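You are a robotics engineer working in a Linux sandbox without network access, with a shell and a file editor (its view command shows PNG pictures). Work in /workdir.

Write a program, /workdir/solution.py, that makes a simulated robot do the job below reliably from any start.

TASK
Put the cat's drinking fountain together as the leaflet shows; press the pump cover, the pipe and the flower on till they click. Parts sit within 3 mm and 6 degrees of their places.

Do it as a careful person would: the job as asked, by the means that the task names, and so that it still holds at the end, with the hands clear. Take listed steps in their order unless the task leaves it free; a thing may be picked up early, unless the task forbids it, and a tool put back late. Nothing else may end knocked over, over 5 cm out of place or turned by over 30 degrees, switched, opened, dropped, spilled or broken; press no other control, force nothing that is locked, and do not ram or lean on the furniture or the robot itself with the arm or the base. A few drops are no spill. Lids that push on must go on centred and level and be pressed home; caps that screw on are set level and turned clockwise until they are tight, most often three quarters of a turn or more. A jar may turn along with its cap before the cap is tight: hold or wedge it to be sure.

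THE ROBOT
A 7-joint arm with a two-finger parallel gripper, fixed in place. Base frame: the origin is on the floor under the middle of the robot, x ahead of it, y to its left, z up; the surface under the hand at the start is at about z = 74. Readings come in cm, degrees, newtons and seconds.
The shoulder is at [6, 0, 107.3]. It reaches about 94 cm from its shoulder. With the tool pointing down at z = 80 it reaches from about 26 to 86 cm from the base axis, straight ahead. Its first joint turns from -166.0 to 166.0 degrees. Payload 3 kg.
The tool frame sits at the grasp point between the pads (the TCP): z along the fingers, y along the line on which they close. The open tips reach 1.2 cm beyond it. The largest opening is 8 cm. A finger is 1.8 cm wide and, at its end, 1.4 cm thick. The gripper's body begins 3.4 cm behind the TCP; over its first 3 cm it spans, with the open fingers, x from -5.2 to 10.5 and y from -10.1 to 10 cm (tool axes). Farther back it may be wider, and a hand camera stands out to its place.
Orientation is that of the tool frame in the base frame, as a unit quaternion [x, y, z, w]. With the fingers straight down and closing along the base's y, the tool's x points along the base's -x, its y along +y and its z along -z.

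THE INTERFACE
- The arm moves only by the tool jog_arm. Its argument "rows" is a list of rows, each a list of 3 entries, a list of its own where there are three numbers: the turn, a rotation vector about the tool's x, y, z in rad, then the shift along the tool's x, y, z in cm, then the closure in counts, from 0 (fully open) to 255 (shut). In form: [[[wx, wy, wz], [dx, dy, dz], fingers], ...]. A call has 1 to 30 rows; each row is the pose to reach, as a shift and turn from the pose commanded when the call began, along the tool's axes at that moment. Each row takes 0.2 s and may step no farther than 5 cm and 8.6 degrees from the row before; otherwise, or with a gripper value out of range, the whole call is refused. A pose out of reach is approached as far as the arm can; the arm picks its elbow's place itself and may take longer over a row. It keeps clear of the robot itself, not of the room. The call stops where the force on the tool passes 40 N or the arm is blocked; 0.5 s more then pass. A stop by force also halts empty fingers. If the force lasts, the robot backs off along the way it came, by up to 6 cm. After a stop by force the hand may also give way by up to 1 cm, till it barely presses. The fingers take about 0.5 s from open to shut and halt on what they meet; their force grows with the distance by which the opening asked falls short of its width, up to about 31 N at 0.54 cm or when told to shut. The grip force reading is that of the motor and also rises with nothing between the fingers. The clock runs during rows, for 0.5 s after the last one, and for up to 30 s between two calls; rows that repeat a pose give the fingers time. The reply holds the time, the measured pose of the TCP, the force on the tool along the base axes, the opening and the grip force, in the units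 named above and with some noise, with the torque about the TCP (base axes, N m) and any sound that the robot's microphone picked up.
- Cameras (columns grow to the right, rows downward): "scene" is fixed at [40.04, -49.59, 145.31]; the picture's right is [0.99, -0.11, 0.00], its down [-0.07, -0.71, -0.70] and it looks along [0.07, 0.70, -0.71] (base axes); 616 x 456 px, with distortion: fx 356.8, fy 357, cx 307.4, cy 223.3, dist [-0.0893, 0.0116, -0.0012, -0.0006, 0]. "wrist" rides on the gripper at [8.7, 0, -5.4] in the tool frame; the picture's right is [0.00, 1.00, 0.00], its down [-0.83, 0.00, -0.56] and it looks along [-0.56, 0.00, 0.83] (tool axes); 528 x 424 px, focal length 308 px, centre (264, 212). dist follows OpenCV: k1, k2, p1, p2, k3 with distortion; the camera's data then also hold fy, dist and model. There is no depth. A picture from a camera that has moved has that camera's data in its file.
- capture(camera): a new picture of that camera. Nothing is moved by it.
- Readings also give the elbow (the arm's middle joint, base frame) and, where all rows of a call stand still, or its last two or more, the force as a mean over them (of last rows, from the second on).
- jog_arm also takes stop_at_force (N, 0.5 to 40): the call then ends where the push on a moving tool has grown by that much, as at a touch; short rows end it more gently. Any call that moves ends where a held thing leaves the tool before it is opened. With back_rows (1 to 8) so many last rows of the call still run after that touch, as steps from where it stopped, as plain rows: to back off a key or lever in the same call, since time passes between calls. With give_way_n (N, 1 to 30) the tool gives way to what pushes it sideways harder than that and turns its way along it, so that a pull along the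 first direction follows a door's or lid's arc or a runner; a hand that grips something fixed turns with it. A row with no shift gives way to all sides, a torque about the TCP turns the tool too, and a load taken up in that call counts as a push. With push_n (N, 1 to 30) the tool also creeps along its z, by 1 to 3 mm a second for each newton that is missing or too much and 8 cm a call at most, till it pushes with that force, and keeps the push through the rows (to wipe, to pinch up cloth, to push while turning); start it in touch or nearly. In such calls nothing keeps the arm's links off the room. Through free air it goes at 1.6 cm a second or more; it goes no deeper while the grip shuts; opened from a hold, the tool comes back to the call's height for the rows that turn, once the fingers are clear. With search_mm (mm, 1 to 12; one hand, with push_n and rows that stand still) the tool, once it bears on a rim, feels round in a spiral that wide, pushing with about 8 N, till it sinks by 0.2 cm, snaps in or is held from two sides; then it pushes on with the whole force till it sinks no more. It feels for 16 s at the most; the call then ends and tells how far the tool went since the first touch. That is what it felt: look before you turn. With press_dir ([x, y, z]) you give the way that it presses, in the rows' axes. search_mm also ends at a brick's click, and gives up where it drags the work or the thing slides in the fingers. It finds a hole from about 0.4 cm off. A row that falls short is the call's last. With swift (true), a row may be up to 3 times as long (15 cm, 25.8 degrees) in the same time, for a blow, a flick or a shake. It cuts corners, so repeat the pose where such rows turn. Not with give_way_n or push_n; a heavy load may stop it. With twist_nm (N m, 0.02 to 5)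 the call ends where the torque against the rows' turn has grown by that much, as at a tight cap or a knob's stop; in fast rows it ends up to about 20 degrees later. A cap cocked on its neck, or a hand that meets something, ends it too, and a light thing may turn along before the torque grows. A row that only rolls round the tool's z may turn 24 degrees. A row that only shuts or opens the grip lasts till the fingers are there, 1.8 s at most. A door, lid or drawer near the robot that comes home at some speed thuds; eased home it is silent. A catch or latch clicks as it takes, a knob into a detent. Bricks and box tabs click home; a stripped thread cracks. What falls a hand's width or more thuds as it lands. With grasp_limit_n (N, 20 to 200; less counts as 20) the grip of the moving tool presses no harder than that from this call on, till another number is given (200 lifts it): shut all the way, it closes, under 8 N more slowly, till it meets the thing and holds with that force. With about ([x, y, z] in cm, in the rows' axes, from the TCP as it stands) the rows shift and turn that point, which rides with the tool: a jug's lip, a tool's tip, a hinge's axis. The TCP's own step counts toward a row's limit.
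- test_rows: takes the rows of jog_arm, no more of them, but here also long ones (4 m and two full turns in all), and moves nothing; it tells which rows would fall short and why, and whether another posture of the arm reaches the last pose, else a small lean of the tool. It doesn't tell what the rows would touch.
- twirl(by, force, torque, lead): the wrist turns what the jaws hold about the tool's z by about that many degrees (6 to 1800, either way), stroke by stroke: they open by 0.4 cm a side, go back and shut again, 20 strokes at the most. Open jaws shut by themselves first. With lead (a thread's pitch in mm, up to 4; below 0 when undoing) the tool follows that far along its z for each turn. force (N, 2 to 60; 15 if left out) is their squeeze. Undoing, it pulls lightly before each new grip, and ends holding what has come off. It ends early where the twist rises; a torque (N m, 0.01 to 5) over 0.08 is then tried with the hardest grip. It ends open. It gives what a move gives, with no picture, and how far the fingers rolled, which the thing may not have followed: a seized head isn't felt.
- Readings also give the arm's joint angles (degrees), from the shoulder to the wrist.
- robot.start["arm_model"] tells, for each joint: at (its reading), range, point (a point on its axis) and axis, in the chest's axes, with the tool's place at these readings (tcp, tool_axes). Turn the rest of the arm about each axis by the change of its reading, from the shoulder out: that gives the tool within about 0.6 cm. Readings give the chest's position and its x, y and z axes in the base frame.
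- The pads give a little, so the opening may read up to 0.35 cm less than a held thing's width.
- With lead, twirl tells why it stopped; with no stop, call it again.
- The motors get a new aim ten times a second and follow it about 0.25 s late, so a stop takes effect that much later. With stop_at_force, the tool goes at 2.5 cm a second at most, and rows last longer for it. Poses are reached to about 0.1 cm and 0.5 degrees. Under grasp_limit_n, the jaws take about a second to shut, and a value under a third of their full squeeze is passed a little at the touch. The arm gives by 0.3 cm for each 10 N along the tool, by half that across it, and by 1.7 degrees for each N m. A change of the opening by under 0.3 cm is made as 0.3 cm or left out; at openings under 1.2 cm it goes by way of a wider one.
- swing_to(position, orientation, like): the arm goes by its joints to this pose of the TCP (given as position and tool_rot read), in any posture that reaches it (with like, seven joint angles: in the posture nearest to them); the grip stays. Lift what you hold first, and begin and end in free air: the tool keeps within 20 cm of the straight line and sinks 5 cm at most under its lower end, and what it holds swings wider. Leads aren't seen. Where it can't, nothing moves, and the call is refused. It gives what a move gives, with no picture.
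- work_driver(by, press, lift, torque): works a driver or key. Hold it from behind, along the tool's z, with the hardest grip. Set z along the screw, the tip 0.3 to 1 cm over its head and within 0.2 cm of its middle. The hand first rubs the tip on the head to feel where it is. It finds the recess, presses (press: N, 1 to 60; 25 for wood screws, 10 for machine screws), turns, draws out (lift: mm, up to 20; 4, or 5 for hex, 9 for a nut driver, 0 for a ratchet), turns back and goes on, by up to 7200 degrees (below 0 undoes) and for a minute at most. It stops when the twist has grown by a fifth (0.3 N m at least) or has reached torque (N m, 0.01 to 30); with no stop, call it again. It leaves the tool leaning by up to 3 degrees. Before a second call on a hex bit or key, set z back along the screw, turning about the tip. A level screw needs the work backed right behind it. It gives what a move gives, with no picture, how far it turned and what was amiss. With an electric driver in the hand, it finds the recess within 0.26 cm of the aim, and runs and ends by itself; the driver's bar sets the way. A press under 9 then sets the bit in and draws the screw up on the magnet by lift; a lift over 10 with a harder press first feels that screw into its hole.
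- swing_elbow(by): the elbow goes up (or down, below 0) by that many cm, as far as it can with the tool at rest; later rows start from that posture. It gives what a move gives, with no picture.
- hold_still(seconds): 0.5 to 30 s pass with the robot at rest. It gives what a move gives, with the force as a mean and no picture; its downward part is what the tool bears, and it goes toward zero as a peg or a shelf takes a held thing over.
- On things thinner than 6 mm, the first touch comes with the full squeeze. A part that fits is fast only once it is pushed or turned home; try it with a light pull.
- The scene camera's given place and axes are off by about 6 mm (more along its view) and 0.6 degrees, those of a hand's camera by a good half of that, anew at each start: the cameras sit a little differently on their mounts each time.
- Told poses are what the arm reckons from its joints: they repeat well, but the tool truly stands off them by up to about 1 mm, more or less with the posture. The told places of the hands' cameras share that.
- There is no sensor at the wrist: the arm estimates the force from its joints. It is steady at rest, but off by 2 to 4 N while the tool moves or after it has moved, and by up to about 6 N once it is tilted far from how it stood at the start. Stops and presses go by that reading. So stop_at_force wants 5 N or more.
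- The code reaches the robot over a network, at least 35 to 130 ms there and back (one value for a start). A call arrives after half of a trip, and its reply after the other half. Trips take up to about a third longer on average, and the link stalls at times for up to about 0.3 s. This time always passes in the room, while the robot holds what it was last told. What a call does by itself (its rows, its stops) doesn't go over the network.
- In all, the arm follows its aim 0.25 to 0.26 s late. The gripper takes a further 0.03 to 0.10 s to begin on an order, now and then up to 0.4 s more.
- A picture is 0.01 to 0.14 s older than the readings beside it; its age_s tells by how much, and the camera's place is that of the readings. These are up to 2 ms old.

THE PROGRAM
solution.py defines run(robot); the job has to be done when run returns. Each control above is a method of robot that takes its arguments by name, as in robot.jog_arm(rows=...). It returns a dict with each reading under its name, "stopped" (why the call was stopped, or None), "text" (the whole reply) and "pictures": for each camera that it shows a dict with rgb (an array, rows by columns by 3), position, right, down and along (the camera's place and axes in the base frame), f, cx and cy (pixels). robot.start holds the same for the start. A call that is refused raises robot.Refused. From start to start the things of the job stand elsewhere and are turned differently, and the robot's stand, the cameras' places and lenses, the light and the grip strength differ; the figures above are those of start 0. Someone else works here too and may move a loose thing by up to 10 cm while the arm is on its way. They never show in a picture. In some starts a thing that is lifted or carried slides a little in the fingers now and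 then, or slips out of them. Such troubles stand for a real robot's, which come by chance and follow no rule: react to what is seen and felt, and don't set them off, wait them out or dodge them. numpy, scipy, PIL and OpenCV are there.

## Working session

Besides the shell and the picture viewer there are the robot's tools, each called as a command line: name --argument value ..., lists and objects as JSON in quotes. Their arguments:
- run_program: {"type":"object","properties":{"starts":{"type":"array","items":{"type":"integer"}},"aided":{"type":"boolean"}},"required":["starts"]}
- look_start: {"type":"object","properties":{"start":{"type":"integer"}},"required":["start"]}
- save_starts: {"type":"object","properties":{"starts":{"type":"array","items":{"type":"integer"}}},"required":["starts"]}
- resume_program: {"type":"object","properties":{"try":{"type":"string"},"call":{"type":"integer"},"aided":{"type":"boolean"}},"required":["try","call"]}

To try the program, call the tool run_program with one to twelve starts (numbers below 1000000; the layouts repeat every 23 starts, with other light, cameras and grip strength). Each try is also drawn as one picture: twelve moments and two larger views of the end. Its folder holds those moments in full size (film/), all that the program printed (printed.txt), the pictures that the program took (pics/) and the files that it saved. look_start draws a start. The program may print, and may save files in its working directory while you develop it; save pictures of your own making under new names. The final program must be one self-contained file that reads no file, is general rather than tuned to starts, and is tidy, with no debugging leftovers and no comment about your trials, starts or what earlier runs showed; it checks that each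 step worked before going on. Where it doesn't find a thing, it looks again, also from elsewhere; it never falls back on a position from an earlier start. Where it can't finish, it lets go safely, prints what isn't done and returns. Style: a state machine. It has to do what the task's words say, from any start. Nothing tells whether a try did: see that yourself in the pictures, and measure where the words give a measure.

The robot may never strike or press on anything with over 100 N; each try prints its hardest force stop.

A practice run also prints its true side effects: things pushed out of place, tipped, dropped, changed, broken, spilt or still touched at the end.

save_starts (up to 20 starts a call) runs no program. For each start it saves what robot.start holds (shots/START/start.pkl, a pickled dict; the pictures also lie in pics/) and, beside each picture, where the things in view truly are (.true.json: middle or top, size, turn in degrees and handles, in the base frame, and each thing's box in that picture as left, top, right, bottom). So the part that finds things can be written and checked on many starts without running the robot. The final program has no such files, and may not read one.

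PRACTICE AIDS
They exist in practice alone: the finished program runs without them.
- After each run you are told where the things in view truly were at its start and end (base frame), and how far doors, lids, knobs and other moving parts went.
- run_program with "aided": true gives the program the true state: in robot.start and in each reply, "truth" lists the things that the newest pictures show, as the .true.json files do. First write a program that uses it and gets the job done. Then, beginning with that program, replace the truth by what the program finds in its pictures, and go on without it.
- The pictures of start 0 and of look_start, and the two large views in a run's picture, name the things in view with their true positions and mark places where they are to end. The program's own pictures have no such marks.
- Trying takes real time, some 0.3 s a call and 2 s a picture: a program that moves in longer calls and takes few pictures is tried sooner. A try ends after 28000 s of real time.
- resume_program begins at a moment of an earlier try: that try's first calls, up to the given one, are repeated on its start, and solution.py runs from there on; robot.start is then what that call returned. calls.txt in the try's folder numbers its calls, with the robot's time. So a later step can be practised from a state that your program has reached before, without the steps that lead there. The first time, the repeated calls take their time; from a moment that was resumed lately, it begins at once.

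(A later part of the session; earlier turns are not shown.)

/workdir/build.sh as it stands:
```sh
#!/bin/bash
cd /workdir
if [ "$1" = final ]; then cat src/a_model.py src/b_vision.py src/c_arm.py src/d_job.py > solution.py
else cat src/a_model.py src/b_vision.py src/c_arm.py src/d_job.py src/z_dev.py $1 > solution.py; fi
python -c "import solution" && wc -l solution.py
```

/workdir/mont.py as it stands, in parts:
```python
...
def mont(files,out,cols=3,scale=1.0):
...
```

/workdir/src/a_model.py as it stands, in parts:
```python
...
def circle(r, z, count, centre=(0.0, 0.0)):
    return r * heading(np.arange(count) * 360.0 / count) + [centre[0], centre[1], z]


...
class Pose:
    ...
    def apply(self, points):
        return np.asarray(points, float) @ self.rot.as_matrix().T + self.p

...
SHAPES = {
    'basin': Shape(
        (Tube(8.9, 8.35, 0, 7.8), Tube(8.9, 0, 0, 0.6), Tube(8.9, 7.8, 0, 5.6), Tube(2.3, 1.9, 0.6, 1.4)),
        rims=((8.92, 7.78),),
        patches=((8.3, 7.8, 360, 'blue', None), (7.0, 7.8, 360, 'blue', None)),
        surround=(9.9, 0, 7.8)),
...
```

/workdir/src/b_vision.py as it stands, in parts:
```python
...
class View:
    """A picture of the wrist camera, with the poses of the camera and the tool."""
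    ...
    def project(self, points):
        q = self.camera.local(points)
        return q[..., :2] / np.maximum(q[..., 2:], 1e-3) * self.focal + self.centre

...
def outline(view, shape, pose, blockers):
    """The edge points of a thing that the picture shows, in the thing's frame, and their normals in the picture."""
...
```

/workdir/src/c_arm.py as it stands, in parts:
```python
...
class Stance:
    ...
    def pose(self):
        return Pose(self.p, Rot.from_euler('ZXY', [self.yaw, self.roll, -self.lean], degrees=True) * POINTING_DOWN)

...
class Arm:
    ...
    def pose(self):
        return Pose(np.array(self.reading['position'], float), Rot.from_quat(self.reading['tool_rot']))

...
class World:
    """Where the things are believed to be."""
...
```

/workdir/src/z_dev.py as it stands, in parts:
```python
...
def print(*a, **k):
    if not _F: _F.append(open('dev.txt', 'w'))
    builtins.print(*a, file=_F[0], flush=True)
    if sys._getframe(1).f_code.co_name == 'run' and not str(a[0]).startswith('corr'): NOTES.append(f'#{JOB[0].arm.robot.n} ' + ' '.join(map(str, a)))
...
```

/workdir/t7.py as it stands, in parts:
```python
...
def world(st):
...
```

View /workdir/start0/pics/000_scene.png

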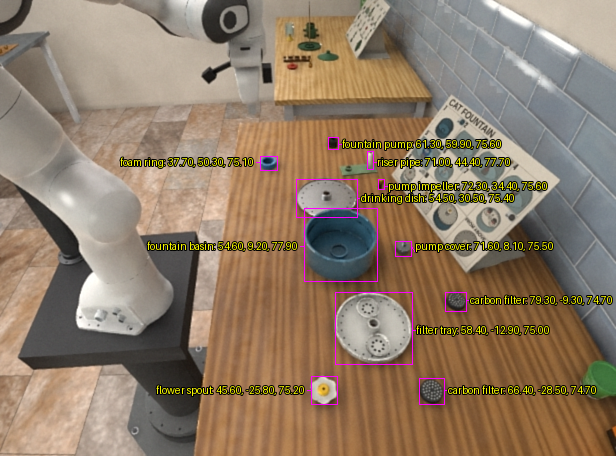

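```bash
cd /workdir; ./build.sh; ls runs | tail -20; cat off.py; cat layouts.py; cat t7.py; cat t8.py; cat mont.py
```

```text
1459 solution.py
007_start8
007_start9
008_start5
009_start5
010_start5
011_start5
012_start5
013_start5
014_start5
015_start5
016_start0
017_start5
018_start5
019_start0
019_start5
019_start8
020_start0
020_start1
020_start10
020_start3
import pickle,sys,time
exec(open('src/a_model.py').read()+open('src/b_vision.py').read())
from mont import mont
np.set_printoptions(precision=2,suppress=True,linewidth=200)
MOUNT=Pose(np.array([8.63,-0.02,-5.225]),Rot.from_rotvec([-0.468,-0.468,1.52]))
KIND={'spout':'flower'}
def kind(t): n=t['name'].split()[-1]; return KIND.get(n,n)
def mkview(p,white=(0,0),gap=8,hue=(0.3,-0.41),shift=0.5):
    cam=Pose(np.array(p['position']),Rot.from_matrix(np.array([p['right'],p['down'],p['along']]).T))
    return View(p['rgb'],cam,p['f'],np.array([p['cx'],p['cy']])-shift,cam*MOUNT.inv(),gap,np.array(white),np.array(hue))
def draw(v,items,half=None,sc=1,at=None,gain=1.3):
    im=np.ascontiguousarray(v.rgb[:,:,::-1]); im=(255*(im/255.)**(1/gain)).astype(np.uint8)
    if half:
        u,w=v.project(at); M=np.array([[-sc,0,(u+half)*sc],[0,-sc,(w+half)*sc]],float); size=(int(2*half*sc),)*2
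    else: M=np.array([[-sc,0,527*sc],[0,-sc,423*sc]],float); size=(int(528*sc),int(424*sc))
    im=cv2.warpAffine(im,M,size,flags=cv2.INTER_CUBIC)
    for k,pose,*bl in items:
        s=SHAPES[k]; P,_=outline(v,s,pose,bl[0] if bl else ())
        if s.dots: P=np.vstack([P,*s.dots])
        for q in v.project(pose.apply(P))@M[:,:2].T+M[:,2]: cv2.circle(im,tuple(np.round(q*8).astype(int)),8,(0,0,255),-1,cv2.LINE_AA,3)
    return im
import pickle,json,numpy as np
def layout(s):
    T={}
    L=[json.load(open(f'shots/{s}/pics/000_scene.true.json'))['things']]+[o[2] for o in pickle.load(open(f'runs/007_start{s}/survey.pkl','rb'))]
    for l in L:
        for t in l: T[(t['name'],tuple(t['centre'][:2]))]=t
    return list(T.values())
if __name__=='__main__':
    import cv2
    from mont import mont
    ims=[]
    for s in range(12):
        im=np.full((400,600,3),255,np.uint8); f=lambda p:(int(300-p[1]*3.6),int(400-p[0]*3.6))
        for r in (79.5,86): cv2.circle(im,f((6,0)),int(r*3.6),(200,200,200),1)
        far=[]
        for t in layout(s):
            c=np.array(t['centre'][:2]); 
            if t['name'] in('leaflet','drying stand') or t['size'][0]!=t['size'][1]:
                a=np.radians(t['yaw']); u=np.array([np.cos(a),np.sin(a)])*t['size'][0]/2; v=np.array([-np.sin(a),np.cos(a)])*t['size'][1]/2
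                cv2.polylines(im,[np.array([f(c+u+v),f(c+u-v),f(c-u-v),f(c-u+v)])],True,(0,128,0))
                if t['name']=='leaflet' and s==0: print(t)
            else:
                cv2.circle(im,f(c),int(t['size'][0]*1.8),(0,0,200),1); cv2.putText(im,t['name'].split()[1][:4],f(c+[0,-2]),0,0.4,(0,0,0))
                d=np.hypot(c[0]-6,c[1])
                if d>77: far.append((t['name'].split()[1],round(d,1)))
        print(s,far); cv2.putText(im,str(s),(10,30),0,1,(0,0,0)); ims.append(im)
    mont(ims,'pics/ov.png',3)
import pickle,sys,time
exec(''.join(open(f'src/{f}.py').read() for f in ('a_model','b_vision','c_arm','d_job')))
from layouts import layout
np.set_printoptions(precision=1,suppress=True,linewidth=200)
def world(st):
    W=World(); n=0
    for t in layout(st):
        k=t['name'].split()[-1]; k={'spout':'flower'}.get(k,k)
        p=at_height(t['centre'],t['foot_top_z'][0])
        if k=='leaflet': p=p-9.65*heading(t['yaw']+90)
        if k=='filter': n+=1; k=f'filter {n}'
        if k.split()[0] in SHAPES: W.poses[k]=Pose(p,turn('z',t['yaw']))
    return W
if __name__=='__main__':
  for st in range(12):
    j=Job.__new__(Job); j.world=world(st); j.placed=[]; out=[]
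    for s in STEPS:
        t0=time.time()
        try:
            g=j.plan_grasp(); room=j.world.clearance([g.shifted(h*UP) for h in (0,2,5,10)],j.opening(g),s.name)
            if g.lean or room<1.3: out.append(f"{s.name} r{g.polar[0]:.0f} tw{g.polar[3]:.0f} l{g.lean} room{room:.1f} {time.time()-t0:.0f}s")
        except Trouble as e: out.append(f'{s.name} FAIL')
        j.placed.append(s.name); del j.world.poses[s.name]
    print(st,out)
import t7
from t7 import *
W=world(3); part=W.poses['filter 2']
for n in ('pump','impeller','cover','ring','pipe','tray','filter 1'): del W.poses[n]
for gap,rolls in ((5.2,(-14,-10,-6,6,10,14)),(0,(-30,-24,-18,-12,12,18,24,30))):
  o=[]; pts,fl=hand_points(gap)
  for roll in rolls:
   for lean in (0,8,14,20,25,29,-8,-14,-20,-26,-32,-38,-44,-49):
    for tw in np.arange(-95,190,5.):
        s=Stance(part.p,azimuth(part.p)+tw,lean,roll); s=replace(s,p=part.p+1.35*UP-0.5*s.pose.axis)
        if gap==0: s=s.shifted(3.7*heading(azimuth(part.p)+90))
        s=s.shifted(UP*(np.max(TABLE+fl-s.pose.apply(pts)[:,2])+0.01))
        tip=s.pose.apply([[x,y*min(gap,4.3)/2,1.2] for y in (-1,1) for x in (-.9,.9)])[:,2].reshape(2,2).min(1).max()-TABLE
        if s.reachable and tip<1.2: o.append((round(W.clearance([s.shifted(h*UP) for h in (0,2,5)],gap,'filter 2'),1),lean,int(tw),roll,round(float(tip),2)))
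  print(gap,sorted(o)[::-1][:8])
import sys,cv2,numpy as np
def mont(files,out,cols=3,scale=1.0):
    ims=[cv2.imread(f) if isinstance(f,str) else f for f in files]
    ims=[cv2.resize(i,None,fx=scale,fy=scale,interpolation=cv2.INTER_CUBIC if scale>1 else cv2.INTER_AREA) if scale!=1 else i for i in ims]
    h=max(i.shape[0] for i in ims); w=max(i.shape[1] for i in ims)
    rows=(len(ims)+cols-1)//cols
    M=np.zeros((rows*h,cols*w,3),np.uint8)
    for k,i in enumerate(ims):
        M[k//cols*h:k//cols*h+i.shape[0],k%cols*w:k%cols*w+i.shape[1]]=i
    cv2.imwrite(out,M)
if __name__=='__main__':
    mont(sys.argv[4:],sys.argv[1],int(sys.argv[2]),float(sys.argv[3]))
```

run_program --starts '[5,8,2,4,6,7]' --aided true

```text
start 5: the program ran to its end; ended at 684 s after 444 calls; force stops 0; side effects: none; picture: runs/021_start5/film.png
truly, at the start (base frame, cm): fountain basin middle [58.3, -19.2, 77.9], turned -100.0 degrees; fountain pump middle [55.8, 23.1, 75.6], turned 155.0 degrees; pump impeller middle [45.3, 13.5, 75.6], turned 16.0 degrees; foam ring middle [76.1, -8.7, 75.1], turned -171.0 degrees; filter tray middle [50.9, -44.4, 75.0], turned -171.0 degrees; carbon filter middle [67.2, -60.9, 74.7], turned -53.0 degrees; carbon filter middle [49.6, -65.0, 74.7], turned 45.0 degrees; drinking dish middle [62.6, 3.4, 75.4], turned -104.0 degrees; pump cover middle [68.2, -46.0, 75.5], turned 153.0 degrees; riser pipe middle [82.5, 15.7, 77.7], turned -130.0 degrees; flower spout middle [67.1, -39.1, 75.2], turned 178.0 degrees
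truly, at the end (base frame, cm): fountain basin middle [58.3, -19.2, 77.9], turned -100.0 degrees; drinking dish middle [58.2, -19.2, 82.6], turned -128.0 degrees; riser pipe middle [58.2, -19.2, 82.4], turned -155.0 degrees; flower spout middle [67.1, -39.1, 75.2], turned 178.0 degrees
#341 dish: the basin is not to be seen | #364 dish: the hand cannot get at the part | #421 dish: the part is not to be found | #443 dish: the hand cannot get at the part | #444 Not done: dish, flower

start 8: the program ran to its end; ended at 197 s after 106 calls; force stops 0; side effects: none; picture: runs/021_start8/film.png
truly, at the start (base frame, cm): fountain basin middle [57.1, 14.1, 77.9], turned -84.0 degrees; fountain pump middle [68.8, 59.6, 75.6], turned 60.0 degrees; pump impeller middle [66.6, 48.5, 75.6], turned -128.0 degrees; foam ring middle [50.7, 61.3, 75.1], turned -53.0 degrees; filter tray middle [52.5, -7.5, 75.0], turned 12.0 degrees; carbon filter middle [67.0, -10.9, 74.7], turned -82.0 degrees; carbon filter middle [77.9, -8.9, 74.7], turned 58.0 degrees; drinking dish middle [52.9, 35.5, 75.4], turned -77.0 degrees; pump cover middle [76.3, -25.9, 75.5], turned 91.0 degrees; riser pipe middle [58.7, 52.9, 77.7], turned -76.0 degrees; flower spout middle [55.7, -22.3, 75.2], turned -82.0 degrees; leaflet middle [78.5, 23.2, 87.3], turned -79.0 degrees
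truly, at the end (base frame, cm): fountain basin middle [57.1, 14.1, 77.9], turned -84.0 degrees; fountain pump middle [57.1, 14.1, 76.2], turned 33.0 degrees; pump impeller middle [75.9, 50.7, 74.9], turned -88.0 degrees; foam ring middle [50.7, 61.3, 75.1], turned -53.0 degrees; filter tray middle [52.5, -7.5, 75.0], turned 12.0 degrees; carbon filter middle [67.0, -10.9, 74.7], turned -82.0 degrees; carbon filter middle [77.9, -8.9, 74.7], turned 58.0 degrees; drinking dish middle [52.9, 35.5, 75.4], turned -77.0 degrees; pump cover middle [76.3, -25.9, 75.5], turned 91.0 degrees; riser pipe middle [58.7, 52.9, 77.7], turned -76.0 degrees; flower spout middle [55.7, -22.3, 75.2], turned -82.0 degrees; drying stand middle [55.3, 52.0, 75.1], turned -166.0 degrees; leaflet middle [78.5, 23.2, 87.3], turned -79.0 degrees
#87 impeller: the part is not between the fingers | #93 impeller: the hand cannot get at the part | #100 impeller: the hand cannot get at the part | #105 impeller: the place is out of reach | #106 Not done: impeller, cover, ring, pipe, tray, filter 1, filter 2, dish, flower

start 2: the program ran to its end; ended at 779 s after 486 calls; force stops 0; side effects: none; picture: runs/021_start2/film.png
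truly, at the start (base frame, cm): fountain basin middle [56.5, 20.3, 77.9], turned -58.0 degrees; fountain pump middle [59.0, 58.9, 75.6], turned -42.0 degrees; pump impeller middle [71.6, 35.3, 75.6], turned -23.0 degrees; foam ring middle [31.2, 55.1, 75.1], turned -145.0 degrees; filter tray middle [71.9, 4.9, 75.0], turned -167.0 degrees; carbon filter middle [56.8, -19.5, 74.7], turned 122.0 degrees; carbon filter middle [70.8, -16.6, 74.7], turned 107.0 degrees; drinking dish middle [43.7, 37.7, 75.4], turned -49.0 degrees; pump cover middle [88.5, 12.5, 75.5], turned -67.0 degrees; riser pipe middle [49.7, 62.9, 77.7], turned -53.0 degrees; flower spout middle [81.0, -17.8, 75.2], turned 172.0 degrees
truly, at the end (base frame, cm): fountain basin middle [56.4, 20.4, 77.9], turned -58.0 degrees; drinking dish middle [56.5, 20.4, 82.6], turned -68.0 degrees; riser pipe middle [56.4, 20.5, 82.4], turned -87.0 degrees; flower spout middle [81.0, -17.8, 75.2], turned 172.0 degrees
#347 dish: the basin is not to be seen | #387 dish: the hand cannot get at the part | #445 dish: the part is not to be found | #485 dish: the hand cannot get at the part | #486 Not done: dish, flower

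start 4: the program ran to its end; ended at 140 s after 90 calls; force stops 0; side effects: none; picture: runs/021_start4/film.png
truly, at the start (base frame, cm): fountain basin middle [61.6, 15.9, 77.9], turned -59.0 degrees; fountain pump middle [70.2, 53.7, 75.6], turned -15.0 degrees; pump impeller middle [54.5, 43.6, 75.6], turned -109.0 degrees; foam ring middle [29.4, 43.0, 75.1], turned -37.0 degrees; filter tray middle [72.2, -2.2, 75.0], turned 11.0 degrees; carbon filter middle [66.1, -23.6, 74.7], turned 27.0 degrees; carbon filter middle [80.3, -15.3, 74.7], turned -86.0 degrees; drinking dish middle [44.7, 30.9, 75.4], turned -69.0 degrees; pump cover middle [74.5, 22.9, 75.5], turned 34.0 degrees; riser pipe middle [49.0, 52.7, 77.7], turned -57.0 degrees; flower spout middle [87.3, 2.0, 75.2], turned -160.0 degrees
truly, at the end (base frame, cm): fountain basin middle [61.6, 15.9, 77.9], turned -59.0 degrees; fountain pump middle [66.2, 48.3, 75.8], turned 20.0 degrees; pump impeller middle [54.5, 43.6, 75.6], turned -109.0 degrees; foam ring middle [29.4, 43.0, 75.1], turned -37.0 degrees; filter tray middle [72.2, -2.2, 75.0], turned 11.0 degrees; carbon filter middle [66.1, -23.6, 74.7], turned 27.0 degrees; carbon filter middle [80.3, -15.3, 74.7], turned -86.0 degrees; drinking dish middle [44.7, 30.9, 75.4], turned -69.0 degrees; pump cover middle [74.5, 22.9, 75.5], turned 34.0 degrees; riser pipe middle [49.0, 52.7, 77.7], turned -57.0 degrees; flower spout middle [87.3, 2.0, 75.2], turned -160.0 degrees; drying stand middle [46.1, 50.8, 75.1], turned -147.0 degrees; leaflet middle [91.4, 29.0, 87.3], turned -65.0 degrees
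#45 pump: the part left the fingers | #60 pump: the part is not to be found | #75 pump: the part is not between the fingers | #89 pump: the part is not between the fingers | #90 Not done: pump, impeller, cover, ring, pipe, tray, filter 1, filter 2, dish, flower

start 6: the program ran to its end; ended at 727 s after 461 calls; force stops 0; side effects: none; picture: runs/021_start6/film.png
truly, at the start (base frame, cm): fountain basin middle [55.5, 26.5, 77.9], turned 36.0 degrees; fountain pump middle [58.2, 52.7, 75.6], turned -94.0 degrees; pump impeller middle [39.3, 33.0, 75.6], turned 78.0 degrees; foam ring middle [32.8, 57.8, 75.1], turned 20.0 degrees; filter tray middle [63.7, 5.0, 75.0], turned 175.0 degrees; carbon filter middle [66.0, -15.8, 74.7], turned -31.0 degrees; carbon filter middle [80.3, -9.2, 74.7], turned 35.0 degrees; drinking dish middle [45.9, 45.4, 75.4], turned -58.0 degrees; pump cover middle [62.3, 43.9, 75.5], turned 2.0 degrees; riser pipe middle [52.9, 67.2, 77.7], turned -78.0 degrees; flower spout middle [78.1, 24.7, 75.2], turned -81.0 degrees
truly, at the end (base frame, cm): fountain basin middle [55.5, 26.5, 77.9], turned 36.0 degrees; drinking dish middle [55.6, 26.4, 82.6], turned -83.0 degrees; riser pipe middle [55.6, 26.5, 82.4], turned -107.0 degrees; flower spout middle [78.1, 24.7, 75.2], turned -81.0 degrees
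#344 dish: the basin is not to be seen | #384 dish: the hand cannot get at the part | #422 dish: the hand cannot get at the part | #460 dish: the hand cannot get at the part | #461 Not done: dish, flower

start 7: the program ran to its end; ended at 193 s after 128 calls; force stops 0; side effects: none; picture: runs/021_start7/film.png
truly, at the start (base frame, cm): fountain basin middle [59.2, -6.2, 77.9], turned -93.0 degrees; fountain pump middle [85.3, 27.4, 75.6], turned -166.0 degrees; pump impeller middle [76.1, 18.2, 75.6], turned 99.0 degrees; foam ring middle [73.6, 35.8, 75.1], turned -83.0 degrees; filter tray middle [58.0, -26.0, 75.0], turned 2.0 degrees; carbon filter middle [75.6, -33.8, 74.7], turned 150.0 degrees; carbon filter middle [51.0, -54.3, 74.7], turned 27.0 degrees; drinking dish middle [52.9, 13.8, 75.4], turned 89.0 degrees; pump cover middle [74.4, -8.6, 75.5], turned -45.0 degrees; riser pipe middle [60.5, 33.0, 77.7], turned -128.0 degrees; flower spout middle [43.9, -39.5, 75.2], turned 75.0 degrees
truly, at the end (base frame, cm): fountain basin middle [59.2, -6.2, 77.9], turned -93.0 degrees; fountain pump middle [59.1, -6.2, 76.2], turned 169.0 degrees; pump impeller middle [76.6, 25.4, 74.9], turned 132.0 degrees; foam ring middle [73.6, 35.8, 75.1], turned -83.0 degrees; filter tray middle [58.0, -26.0, 75.0], turned 2.0 degrees; carbon filter middle [75.6, -33.8, 74.7], turned 150.0 degrees; carbon filter middle [51.0, -54.3, 74.7], turned 27.0 degrees; drinking dish middle [52.9, 13.8, 75.4], turned 89.0 degrees; pump cover middle [74.4, -8.6, 75.5], turned -45.0 degrees; riser pipe middle [60.5, 33.0, 77.7], turned -128.0 degrees; flower spout middle [43.9, -39.5, 75.2], turned 75.0 degrees; drying stand middle [57.7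, 35.1, 75.1], turned 142.0 degrees; leaflet middle [92.9, -2.3, 87.3], turned -104.0 degrees
#86 impeller: the part is not between the fingers | #101 impeller: the part is not to be found | #114 impeller: the part is not to be found | #127 impeller: the part is not to be found | #128 Not done: impeller, cover, ring, pipe, tray, filter 1, filter 2, dish, flower
```

```bash
cd /workdir; for s in 8 7 4; do echo == $s; tail -n +3 runs/021_start$s/dev.txt | cut -c1-190 | head -60; done
```

```text
== 8
    #29 t59 {'by': 30} [52.97, 35.7, 84.97] F[0.0, -2.9, 0.6] gap 8.0 0.0 ['out of reach, approached as far as the arm can: row 1']
  [34] follow_basin basin sup 0.96 d [ 0.05 -0.01 -0.  ] tilt 0.0 tool [ 3.95 -0.05 14.02] err [0.01 0.06 0.  ] ttilt 0
on_next pump #34 t68 cpu14
on_find pump #34 t68 cpu14
  [40] on_find pump sup 0.81 d [0.05 0.07 0.  ] tilt 0.0 tool [-5.21 -0.04 11.05] err [ 0.11  0.08 -0.05] ttilt 0
on_grasp pump #40 t84 cpu14 grasp [ 86.54  43.5   76.26 174.98 -26.     0.  ]
    #42 t88 {'stop_at_force': 8.0} [68.79, 59.55, 76.25] F[-1.4, -0.1, 2.5] gap 5.11 0.1 []
  [43] on_grasp pump sup 0.65 d [-0.03 -0.03  0.01] tilt 0.0 tool [-0.9  -0.    2.05] err [ 0.08  0.04 -0.04] ttilt 0
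  [46] check_hold pump sup 0.67 d [0.06 0.   0.02] tilt 0.7 tool [-0.85  0.04  2.05] err [0.03 0.04 0.03] ttilt 0
on_set_down pump #46 t91 cpu14
    #52 t108 {'stop_at_force': 6.0} [71.34, -18.64, 76.31] F[-0.9, -0.8, 6.0] gap 3.55 43.5 []
on_find pump #54 t111 cpu15
  [57] on_find pump sup 0.85 d [-0.07  0.07  0.  ] tilt 0.0 tool [ 0.06  0.01 13.53] err [-0.    0.05 -0.05] ttilt 0
on_grasp pump #57 t120 cpu15 grasp [ 68.01 -15.92  77.5   -0.04   0.     0.  ]
    #59 t124 {'stop_at_force': 8.0} [71.44, -18.61, 77.54] F[-1.2, -1.1, 2.6] gap 5.11 0.1 []
  [63] on_grasp pump sup 0.77 d [ 0.03 -0.03  0.01] tilt 0.0 tool [-0.01  0.    3.5 ] err [ 0.02  0.01 -0.04] ttilt 0
  [66] check_hold pump sup 0.82 d [ 0.01 -0.02  0.  ] tilt 0.4 tool [-0.03 -0.02  3.5 ] err [ 0.04  0.07 -0.03] ttilt 0
on_carry pump #66 t131 cpu15
  [70] check_hold pump sup 0.74 d [ 0.04  0.01 -0.03] tilt 0.7 tool [-0.07 -0.02  3.53] err [ 0.01  0.1  -0.04] ttilt 0
  [70] follow_basin basin sup 0.92 d [-0.06 -0.    0.  ] tilt 0.0 tool [ 0.03 -0.02 13.33] err [-0.05  0.06  0.  ] ttilt 0
on_insert pump #70 t138 cpu15
    #76 t147 {'stop_at_force': 6.0} [57.04, 14.16, 78.57] F[-1.5, -0.9, 2.6] gap 3.47 44.3 []
on_check pump #78 t150 cpu15
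  [80] follow_basin basin sup 0.96 d [ 0.05  0.   -0.  ] tilt 0.0 tool [ 4.   -0.01 14.02] err [0.   0.06 0.  ] ttilt 0
  [80] on_check pump sup 0.72 d [ 0.01 -0.06  0.  ] tilt 0.0 tool [ 4.01 -0.06 13.42] err [ 0.01  0.01 -0.05] ttilt 0
on_next impeller #80 t152 cpu16
on_find impeller #80 t152 cpu16
  [84] on_find impeller sup 0.75 d [-0.02  0.09  0.  ] tilt 0.0 tool [ 0.12  0.11 13.51] err [0.01 0.01 0.  ] ttilt 0
on_grasp impeller #84 t158 cpu16 grasp [ 77.63  38.67  77.5  -60.06   0.     0.  ]
    #86 t163 {'stop_at_force': 8.0} [66.62, 48.52, 77.48] F[-2.4, 1.0, 3.1] gap 3.67 0.1 []
  [87] on_grasp impeller sup 0.05 d [-0.15 -0.1   0.02] tilt 0.0 tool [ 0.09 -0.18  3.44] err [-9.44 -2.29  0.72] ttilt 80
impeller: the part is not between the fingers
on_recover impeller #87 t163 cpu16
on_find impeller #89 t167 cpu16
impeller: the hand cannot get at the part
on_recover impeller #93 t173 cpu17
on_find impeller #95 t176 cpu17
  [100] on_find impeller sup 0.27 d [ 1.12  0.82 -0.  ] tilt 0.0 tool [-9.15 -1.15  9.16] err [-1.46 -0.44  0.7 ] ttilt 80
impeller: the hand cannot get at the part
on_recover impeller #100 t186 cpu19
on_find impeller #102 t190 cpu19
    #104 t194 {} [70.61, 47.8, 93.65] F[-1.3, 0.6, 2.2] gap 7.96 0.1 ['out of reach, approached as far as the arm can: row 8 (row 8: the arm is stretched; short by 0.3 cm and 3.0 degrees)']
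    #105 t195 {} [70.24, 47.52, 93.82] F[-1.5, 2.3, 1.3] gap 7.96 0.0 ['out of reach, approached as far as the arm can: row 3 (row 3: the arm is stretched; short by 0.4 cm and 4.0 degrees)']
impeller: the place is out of reach
on_finish impeller #105 t195 cpu19
Not done: impeller, cover, ring, pipe, tray, filter 1, filter 2, dish, flower
corr [-0.04  0.09  0.58] [ 0.2  -0.34 -0.1 ] white [-0.02 -0.  ] [ 0.29 -0.39]
== 7
  [33] follow_basin basin sup 0.93 d [ 0.06 -0.07  0.  ] tilt 0.0 tool [ 3.96  0.01 14.  ] err [ 0.06 -0.02  0.  ] ttilt 0
on_next pump #33 t67 cpu14
on_find pump #33 t67 cpu14
  [37] on_find pump sup 0.89 d [ 0.11 -0.1   0.  ] tilt 0.0 tool [ 4.1  -0.08 11.6 ] err [ 0.02  0.   -0.05] ttilt 0
on_grasp pump #37 t74 cpu14 grasp [83.78 19.07 76.28 -4.92 20.    0.  ]
    #39 t79 {'stop_at_force': 8.0} [85.22, 27.35, 76.3] F[-1.1, 0.4, -1.4] gap 5.1 0.0 []
  [43] on_grasp pump sup 0.76 d [0.07 0.03 0.03] tilt 0.0 tool [ 0.58 -0.03  2.22] err [ 0.08  0.03 -0.02] ttilt 0
  [46] check_hold pump sup 0.75 d [-0.19 -0.06  0.03] tilt 2.2 tool [ 0.76 -0.01  2.12] err [-0.04  0.   -0.03] ttilt 0
on_set_down pump #46 t86 cpu14
    #49 t92 {'stop_at_force': 6.0} [70.94, 26.24, 76.29] F[-1.6, 1.0, 2.7] gap 3.49 35.0 []
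on_find pump #51 t95 cpu15
  [53] on_find pump sup 0.92 d [0.12 0.03 0.  ] tilt 0.0 tool [-0.15  0.01 13.58] err [ 0.07  0.07 -0.05] ttilt 0
on_grasp pump #53 t97 cpu15 grasp [70.17 21.99 77.5   0.01  0.    0.  ]
    #55 t101 {'stop_at_force': 8.0} [71.04, 26.32, 77.46] F[-1.0, 1.1, 0.8] gap 5.18 0.0 []
  [59] on_grasp pump sup 0.84 d [-0.    0.01  0.03] tilt 0.0 tool [ 0.01 -0.    3.49] err [ 0.07  0.09 -0.02] ttilt 0
  [62] check_hold pump sup 0.83 d [-0.01 -0.01  0.02] tilt 0.3 tool [ 0.03 -0.01  3.47] err [ 0.02  0.02 -0.06] ttilt 0
on_carry pump #62 t108 cpu15
  [66] check_hold pump sup 0.64 d [ 0.02 -0.   -0.01] tilt 0.4 tool [ 0.01 -0.01  3.48] err [ 0.07 -0.01 -0.06] ttilt 0
  [66] follow_basin basin sup 0.98 d [-0.12  0.03  0.  ] tilt 0.0 tool [ 0.14 -0.   13.27] err [-0.06  0.    0.  ] ttilt 0
on_insert pump #66 t115 cpu15
    #72 t123 {'stop_at_force': 6.0} [59.2, -6.17, 78.56] F[-0.6, 0.5, -1.3] gap 3.43 35.0 []
on_check pump #74 t126 cpu15
  [76] follow_basin basin sup 0.93 d [ 0.08 -0.02 -0.  ] tilt 0.0 tool [ 3.86  0.03 14.03] err [ 0.02 -0.02  0.  ] ttilt 0
  [76] on_check pump sup 0.76 d [-0.06  0.02  0.  ] tilt 0.0 tool [ 3.92  0.04 13.43] err [ 0.06 -0.   -0.05] ttilt 0
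on_next impeller #76 t128 cpu15
on_find impeller #76 t128 cpu15
  [80] on_find impeller sup 0.79 d [-0.03 -0.08  0.  ] tilt 0.0 tool [ 0.13 -0.04 13.53] err [-0. -0.  0.] ttilt 0
on_grasp impeller #80 t134 cpu16 grasp [72.42 14.55 77.5   0.06  0.    0.  ]
    #82 t139 {'stop_at_force': 8.0} [76.09, 18.16, 77.51] F[-2.1, 0.3, -1.6] gap 3.58 0.0 []
  [86] on_grasp impeller sup 0.03 d [0.1  0.1  0.01] tilt 0.0 tool [-0.05  0.09  3.49] err [-0.4  -7.1   0.71] ttilt 80
impeller: the part is not between the fingers
on_recover impeller #86 t142 cpu16
on_find impeller #88 t146 cpu16
  [95] on_find impeller sup 0.29 d [ 0.2  -0.15 -0.  ] tilt 0.0 tool [-0.09 -0.07 13.49] err [-0.25 -0.83  0.7 ] ttilt 80
  [97] on_find impeller sup 0.32 d [-0.08  0.02 -0.  ] tilt 0.0 tool [ 0.1   0.02 13.56] err [-1.15 -0.9   0.7 ] ttilt 80
  [99] on_find impeller sup 0.33 d [ 0.28  0.1  -0.  ] tilt 0.0 tool [-0.36  0.12 13.49] err [-0.18 -0.83  0.7 ] ttilt 80
  [101] on_find impeller sup 0.36 d [-0.06  0.02 -0.  ] tilt 0.0 tool [ 0.06 -0.06 13.52] err [-0.23 -0.83  0.7 ] ttilt 80
impeller: the part is not to be found
on_recover impeller #101 t161 cpu19
on_find impeller #103 t164 cpu19
  [108] on_find impeller sup 0.30 d [-0.17 -0.14  0.  ] tilt 0.0 tool [ 0.28 -0.06 13.42] err [-0.24 -0.83  0.7 ] ttilt 80
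  [110] on_find impeller sup 0.35 d [ 0.13 -0.04 -0.  ] tilt 0.0 tool [ 0.01 -0.05 13.55] err [-0.11 -0.86  0.7 ] ttilt 80
  [112] on_find impeller sup 0.29 d [-0.13  0.03 -0.  ] tilt 0.0 tool [-0.01  0.02 13.54] err [-0.24 -0.84  0.7 ] ttilt 80
  [114] on_find impeller sup 0.34 d [ 0.13  0.04 -0.  ] tilt 0.0 tool [-0.06 -0.02 13.49] err [-0.1 -0.8  0.7] ttilt 80
impeller: the part is not to be found
on_recover impeller #114 t175 cpu22
on_find impeller #116 t178 cpu22
  [121] on_find impeller sup 0.32 d [-0.17  0.06 -0.  ] tilt 0.0 tool [ 0.16  0.09 13.58] err [-0.22 -0.81  0.7 ] ttilt 80
  [123] on_find impeller sup 0.29 d [ 0.    0.01 -0.  ] tilt 0.0 tool [ 0.01  0.05 13.47] err [-0.2  -0.79  0.7 ] ttilt 80
  [125] on_find impeller sup 0.30 d [0.67 0.2  0.  ] tilt 0.0 tool [-0.6  -0.21 13.55] err [-0.35 -0.7   0.7 ] ttilt 80
  [127] on_find impeller sup 0.28 d [ 0.67  0.11 -0.  ] tilt 0.0 tool [-0.61 -0.05 13.45] err [-0.41 -0.75  0.7 ] ttilt 80
impeller: the part is not to be found
on_finish impeller #127 t190 cpu24
Not done: impeller, cover, ring, pipe, tray, filter 1, filter 2, dish, flower
corr [-0.33 -0.16  0.13] [ 0.02  0.51 -0.43] white [-0.02  0.04] [ 0.3  -0.39]
== 4
on_calibrate pump #21 t27 cpu13
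  [34] follow_basin basin sup 0.94 d [0.  0.2 0. ] tilt 0.0 tool [ 3.92  0.13 14.03] err [-0.1 -0.1  0. ] ttilt 0
on_next pump #34 t68 cpu15
on_find pump #34 t68 cpu15
  [38] on_find pump sup 0.89 d [-0.19  0.25  0.  ] tilt 0.0 tool [ 2.98  0.33 11.92] err [-0.06 -0.13 -0.05] ttilt 0
on_grasp pump #38 t74 cpu15 grasp [ 83.48  39.89  76.29 -20.24  14.     0.  ]
    #40 t79 {'stop_at_force': 8.0} [70.04, 53.56, 76.3] F[-0.9, 0.6, 0.6] gap 5.12 0.1 []
  [41] on_grasp pump sup 0.84 d [-0.02  0.04 -0.01] tilt 0.0 tool [0.46 0.01 2.27] err [-0.08 -0.08 -0.06] ttilt 0
  [44] check_hold pump sup 0.79 d [ 0.08  0.04 -0.01] tilt 0.6 tool [0.38 0.01 2.3 ] err [ 0.1  -0.08 -0.07] ttilt 0
on_set_down pump #44 t82 cpu15
    #45 t83 {} [62.28, 50.72, 79.33] F[-1.8, 1.8, -0.7] gap 0.0 20.7 ['stopped in row 5: the held thing left the tool; the commanded pose is now the measured one']
pump: the part left the fingers
on_recover pump #45 t83 cpu15
on_find pump #47 t87 cpu15
  [54] on_find pump sup 0.41 d [-1.22 -0.28 -0.  ] tilt 0.0 tool [ 1.15  0.48 13.54] err [-0.69 -0.4  -0.25] ttilt 90
  [56] on_find pump sup 0.48 d [-0.85 -0.34  0.  ] tilt 0.0 tool [ 0.84  0.3  13.5 ] err [-0.67 -0.33 -0.25] ttilt 90
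  [58] on_find pump sup 0.43 d [-0.02 -0.05 -0.  ] tilt 0.0 tool [ 0.11 -0.05 13.47] err [-0.69 -0.38 -0.25] ttilt 90
  [60] on_find pump sup 0.49 d [-0.83 -0.34  0.  ] tilt 0.0 tool [ 0.79  0.19 13.47] err [-0.65 -0.33 -0.25] ttilt 90
pump: the part is not to be found
on_recover pump #60 t100 cpu16
on_find pump #62 t103 cpu16
  [67] on_find pump sup 0.47 d [-0.86 -0.18 -0.  ] tilt 0.0 tool [ 0.74  0.38 13.53] err [-0.74 -0.4  -0.25] ttilt 90
  [69] on_find pump sup 0.49 d [-0.06 -0.03 -0.  ] tilt 0.0 tool [ 0.03 -0.07 13.48] err [-0.8  -0.43 -0.25] ttilt 90
on_grasp pump #69 t110 cpu17 grasp [76.29 38.86 77.5  -0.01  0.    0.  ]
    #71 t115 {'stop_at_force': 8.0} [65.45, 47.83, 77.54] F[-1.3, -0.1, 1.8] gap 5.12 0.0 []
  [75] on_grasp pump sup 0.31 d [0.1  0.03 0.04] tilt 0.0 tool [-0.17 -0.03  3.37] err [-0.7  -0.4  -0.21] ttilt 90
pump: the part is not between the fingers
on_recover pump #75 t118 cpu17
on_find pump #77 t122 cpu17
  [84] on_find pump sup 0.45 d [-0.74 -0.14 -0.  ] tilt 0.0 tool [ 0.69  0.32 13.47] err [-0.69 -0.37 -0.25] ttilt 90
  [86] on_find pump sup 0.48 d [-0.07 -0.06 -0.  ] tilt 0.0 tool [ 0.06  0.06 13.44] err [-0.76 -0.43 -0.25] ttilt 90
on_grasp pump #86 t132 cpu17 grasp [76.32 38.85 77.5   0.01  0.    0.  ]
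    #88 t136 {'stop_at_force': 8.0} [65.44, 47.89, 77.51] F[-1.1, 0.5, 0.4] gap 5.12 0.1 []
  [89] on_grasp pump sup 0.30 d [ 0.18  0.15 -0.01] tilt 0.0 tool [-0.22 -0.04  3.52] err [-0.59 -0.28 -0.26] ttilt 90
pump: the part is not between the fingers
on_finish pump #89 t136 cpu17
Not done: pump, impeller, cover, ring, pipe, tray, filter 1, filter 2, dish, flower
corr [-0.04  0.28 -0.59] [ 0.05 -0.06  0.23] white [-0.01 -0.05] [ 0.29 -0.39]
```

```bash
cd /workdir; ls runs/021_start8 runs/021_start8/film runs/021_start8/pics | head -60; sed -n 82,90p runs/021_start8/calls.txt | cut -c1-300; cat runs/021_start8/printed.txt | head -20 | cut -c1-400
```

```text
runs/021_start8:
calls.txt
dev.txt
film
film.png
log.pkl
pics
printed.txt
solution.py

runs/021_start8/film:
00_0s.png
01_12s.png
02_43s.png
03_58s.png
04_77s.png
05_88s.png
06_108s.png
07_124s.png
08_138s.png
09_157s.png
10_186s.png
11_197s.png

runs/021_start8/pics:
000_scene.json
000_scene.png
000_wrist.json
000_wrist.png
006_wrist.json
006_wrist.png
010_wrist.json
010_wrist.png
013_wrist.json
013_wrist.png
017_wrist.json
017_wrist.png
021_wrist.json
021_wrist.png
024_wrist.json
024_wrist.png
028_wrist.json
028_wrist.png
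031_wrist.json
031_wrist.png
033_wrist.json
033_wrist.png
037_wrist.json
037_wrist.png
042_wrist.json
042_wrist.png
050_wrist.json
050_wrist.png
054_wrist.json
054_wrist.png
057_wrist.json
057_wrist.png
072_wrist.json
072_wrist.png
079_wrist.json
82 156.9 s jog_arm
83 158.3 s jog_arm
84 158.4 s capture
85 160.2 s jog_arm
86 162.8 s jog_arm
87 162.9 s capture
88 164.2 s jog_arm
89 166.8 s jog_arm
90 168.2 s jog_arm
#87 impeller: the part is not between the fingers | #93 impeller: the hand cannot get at the part | #100 impeller: the hand cannot get at the part | #105 impeller: the place is out of reach | #106 Not done: impeller, cover, ring, pipe, tray, filter 1, filter 2, dish, flower
```

View /workdir/runs/021_start8/film.png

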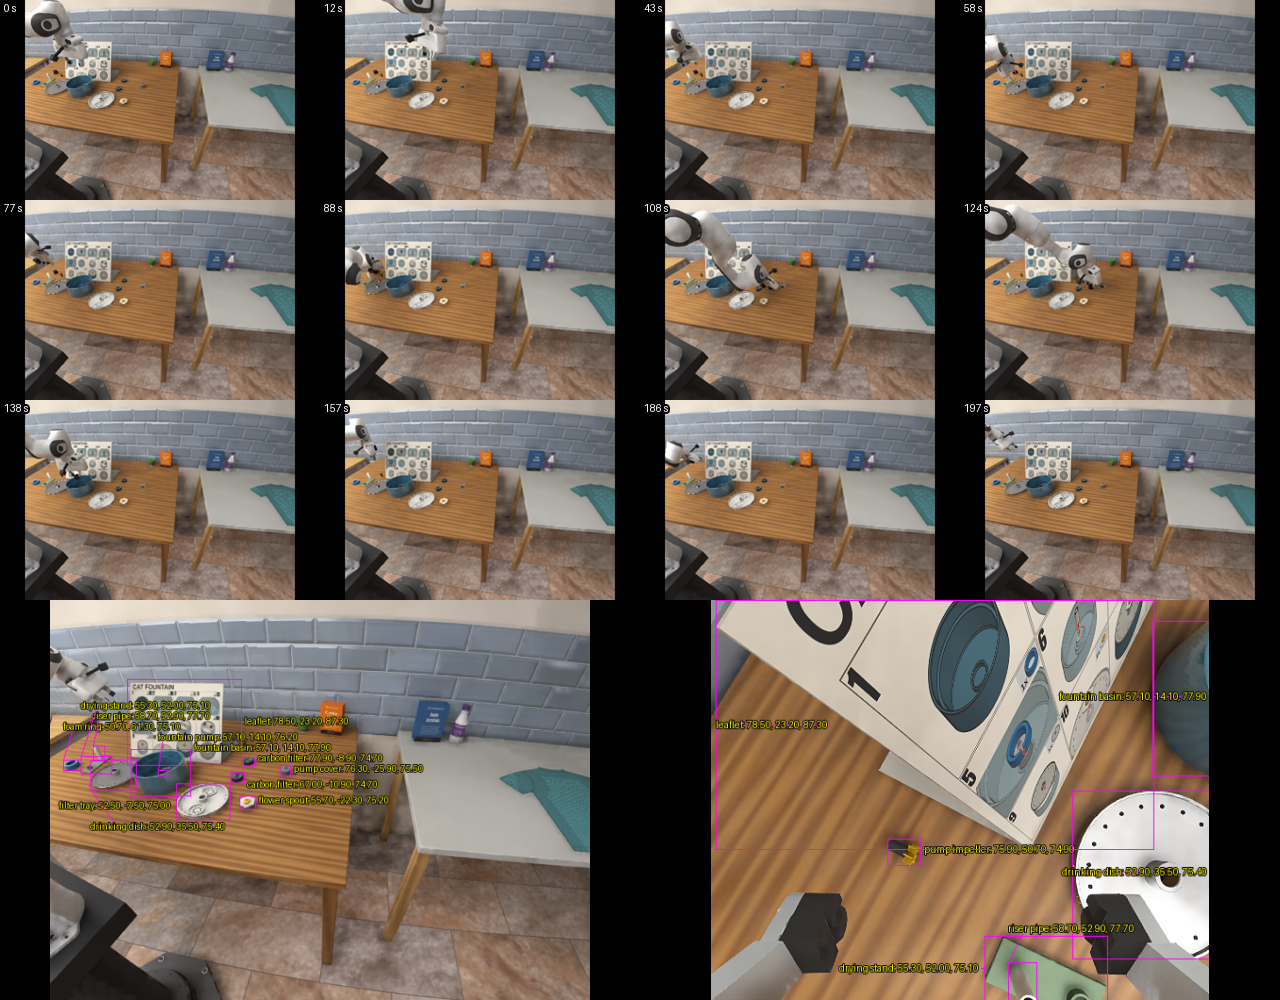

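```bash
cd /workdir; cat > lg.py <<'EOF'
import pickle,sys,time
exec(''.join(open(f'/workdir/src/{f}.py').read() for f in ('a_model','b_vision','c_arm','d_job')))
from mont import mont
np.set_printoptions(precision=2,suppress=True,linewidth=200)
def P(t): return None if t is None else Pose(np.array(t[0]),Rot.from_quat(t[1]))
KIND={'spout':'flower'}
def kind(t): n=t['name'].split()[-1]; return KIND.get(n,n)
def load(run):
    L=pickle.load(open(f'/workdir/runs/{run}/log.pkl','rb')); V={}
    last=[e for e in L if e[0]=='state'][-1][3]
    for e in L:
        if e[0]=='view':
            d=e[2]; v=View(cv2.imdecode(d['rgb'],1),P(d['cam']),d['f'],d['c'],P(d['tool']),d['gap'],last['white'],last['hue'])
            v.truth=d['truth']; v.n=e[1]; v.state=d['state']; v.step=d['step']; v.held=P(d['held'])
            v.world=World(); v.world.poses={k:P(p) for k,p in d['world'].items()}; V[e[1]]=v
    return L,V
def draw(v,items=(),half=None,sc=1,at=None,gain=1.3):
    im=np.ascontiguousarray(v.rgb[:,:,::-1]); im=(255*(im/255.)**(1/gain)).astype(np.uint8)
    if half:
        u,w=v.project(np.array(at,float)); M=np.array([[-sc,0,(u+half)*sc],[0,-sc,(w+half)*sc]],float); size=(int(2*half*sc),)*2
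    else: M=np.array([[-sc,0,527*sc],[0,-sc,423*sc]],float); size=(int(528*sc),int(424*sc))
    im=cv2.warpAffine(im,M,size,flags=cv2.INTER_CUBIC)
    for k,pose,*bl in items:
        s=SHAPES[k]; Q,_=outline(v,s,pose,bl[0] if bl else ())
        if s.dots: Q=np.vstack([Q,*s.dots])
        for q in v.project(pose.apply(Q))@M[:,:2].T+M[:,2]: cv2.circle(im,tuple(np.round(q*8).astype(int)),8,(0,0,255),-1,cv2.LINE_AA,3)
    cv2.putText(im,str(v.n),(4,14),0,0.5,(255,255,0),1)
    return im
def tr(v,k): return next((t for t in v.truth if kind(t)==k),None)
EOF
cat > t9.py <<'EOF'
from lg import *
ims=[]
for run,k,ns in (('021_start4','pump',(52,54,75)),('021_start7','impeller',(91,95,86)),('021_start8','impeller',(87,100))):
    L,V=load(run); print(run,list(V))
    for n in V:
        t=tr(V[n],k)
        if t and t['tilt']>50 and len([1 for i in ims if i[0]==run])<4 and n not in (56,58,60,67,69,97,99,101,108,110,112,114):
            print(n,t); ims.append((run,draw(V[n],half=60,sc=2.5,at=t['centre'])))
mont([i[1] for i in ims],'pics/m.png',4)
EOF
python t9.py | cut -c1-420
```

```text
021_start4 [6, 9, 12, 15, 18, 21, 24, 26, 28, 30, 34, 38, 41, 44, 51, 54, 56, 58, 60, 64, 67, 69, 75, 81, 84, 86, 89]
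51 {'name': 'fountain pump', 'centre': [66.2, 48.3, 75.8], 'size': [3.6, 3.6, 3.2], 'yaw': 20.0, 'tilt': 90, 'foot_top_z': [73.4, 78.2]}
54 {'name': 'fountain pump', 'centre': [66.2, 48.3, 75.8], 'size': [3.6, 3.6, 3.2], 'yaw': 20.0, 'tilt': 90, 'foot_top_z': [73.4, 78.2]}
64 {'name': 'fountain pump', 'centre': [66.2, 48.3, 75.8], 'size': [3.6, 3.6, 3.2], 'yaw': 20.0, 'tilt': 90, 'foot_top_z': [73.4, 78.2]}
75 {'name': 'fountain pump', 'centre': [66.2, 48.3, 75.8], 'size': [3.6, 3.6, 3.2], 'yaw': 20.0, 'tilt': 90, 'foot_top_z': [73.4, 78.2]}
021_start7 [5, 8, 11, 14, 17, 20, 23, 25, 27, 29, 33, 37, 43, 46, 53, 59, 62, 66, 76, 80, 86, 92, 95, 97, 99, 101, 105, 108, 110, 112, 114, 118, 121, 123, 125, 127]
86 {'name': 'pump impeller', 'centre': [76.6, 25.4, 74.9], 'size': [2.1, 2.1, 3.2], 'yaw': 132.0, 'tilt': 80, 'foot_top_z': [73.5, 76.4]}
92 {'name': 'pump impeller', 'centre': [76.6, 25.4, 74.9], 'size': [2.1, 2.1, 3.2], 'yaw': 132.0, 'tilt': 80, 'foot_top_z': [73.5, 76.4]}
95 {'name': 'pump impeller', 'centre': [76.6, 25.4, 74.9], 'size': [2.1, 2.1, 3.2], 'yaw': 132.0, 'tilt': 80, 'foot_top_z': [73.5, 76.4]}
105 {'name': 'pump impeller', 'centre': [76.6, 25.4, 74.9], 'size': [2.1, 2.1, 3.2], 'yaw': 132.0, 'tilt': 80, 'foot_top_z': [73.5, 76.4]}
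021_start8 [5, 8, 11, 14, 17, 20, 23, 25, 27, 30, 34, 40, 43, 46, 57, 63, 66, 70, 80, 84, 87, 93, 97, 100]
87 {'name': 'pump impeller', 'centre': [75.9, 50.7, 74.9], 'size': [2.1, 2.1, 3.2], 'yaw': -88.0, 'tilt': 80, 'foot_top_z': [73.2, 76.7]}
93 {'name': 'pump impeller', 'centre': [75.9, 50.7, 74.9], 'size': [2.1, 2.1, 3.2], 'yaw': -88.0, 'tilt': 80, 'foot_top_z': [73.2, 76.7]}
100 {'name': 'pump impeller', 'centre': [75.9, 50.7, 74.9], 'size': [2.1, 2.1, 3.2], 'yaw': -88.0, 'tilt': 80, 'foot_top_z': [73.2, 76.7]}
```

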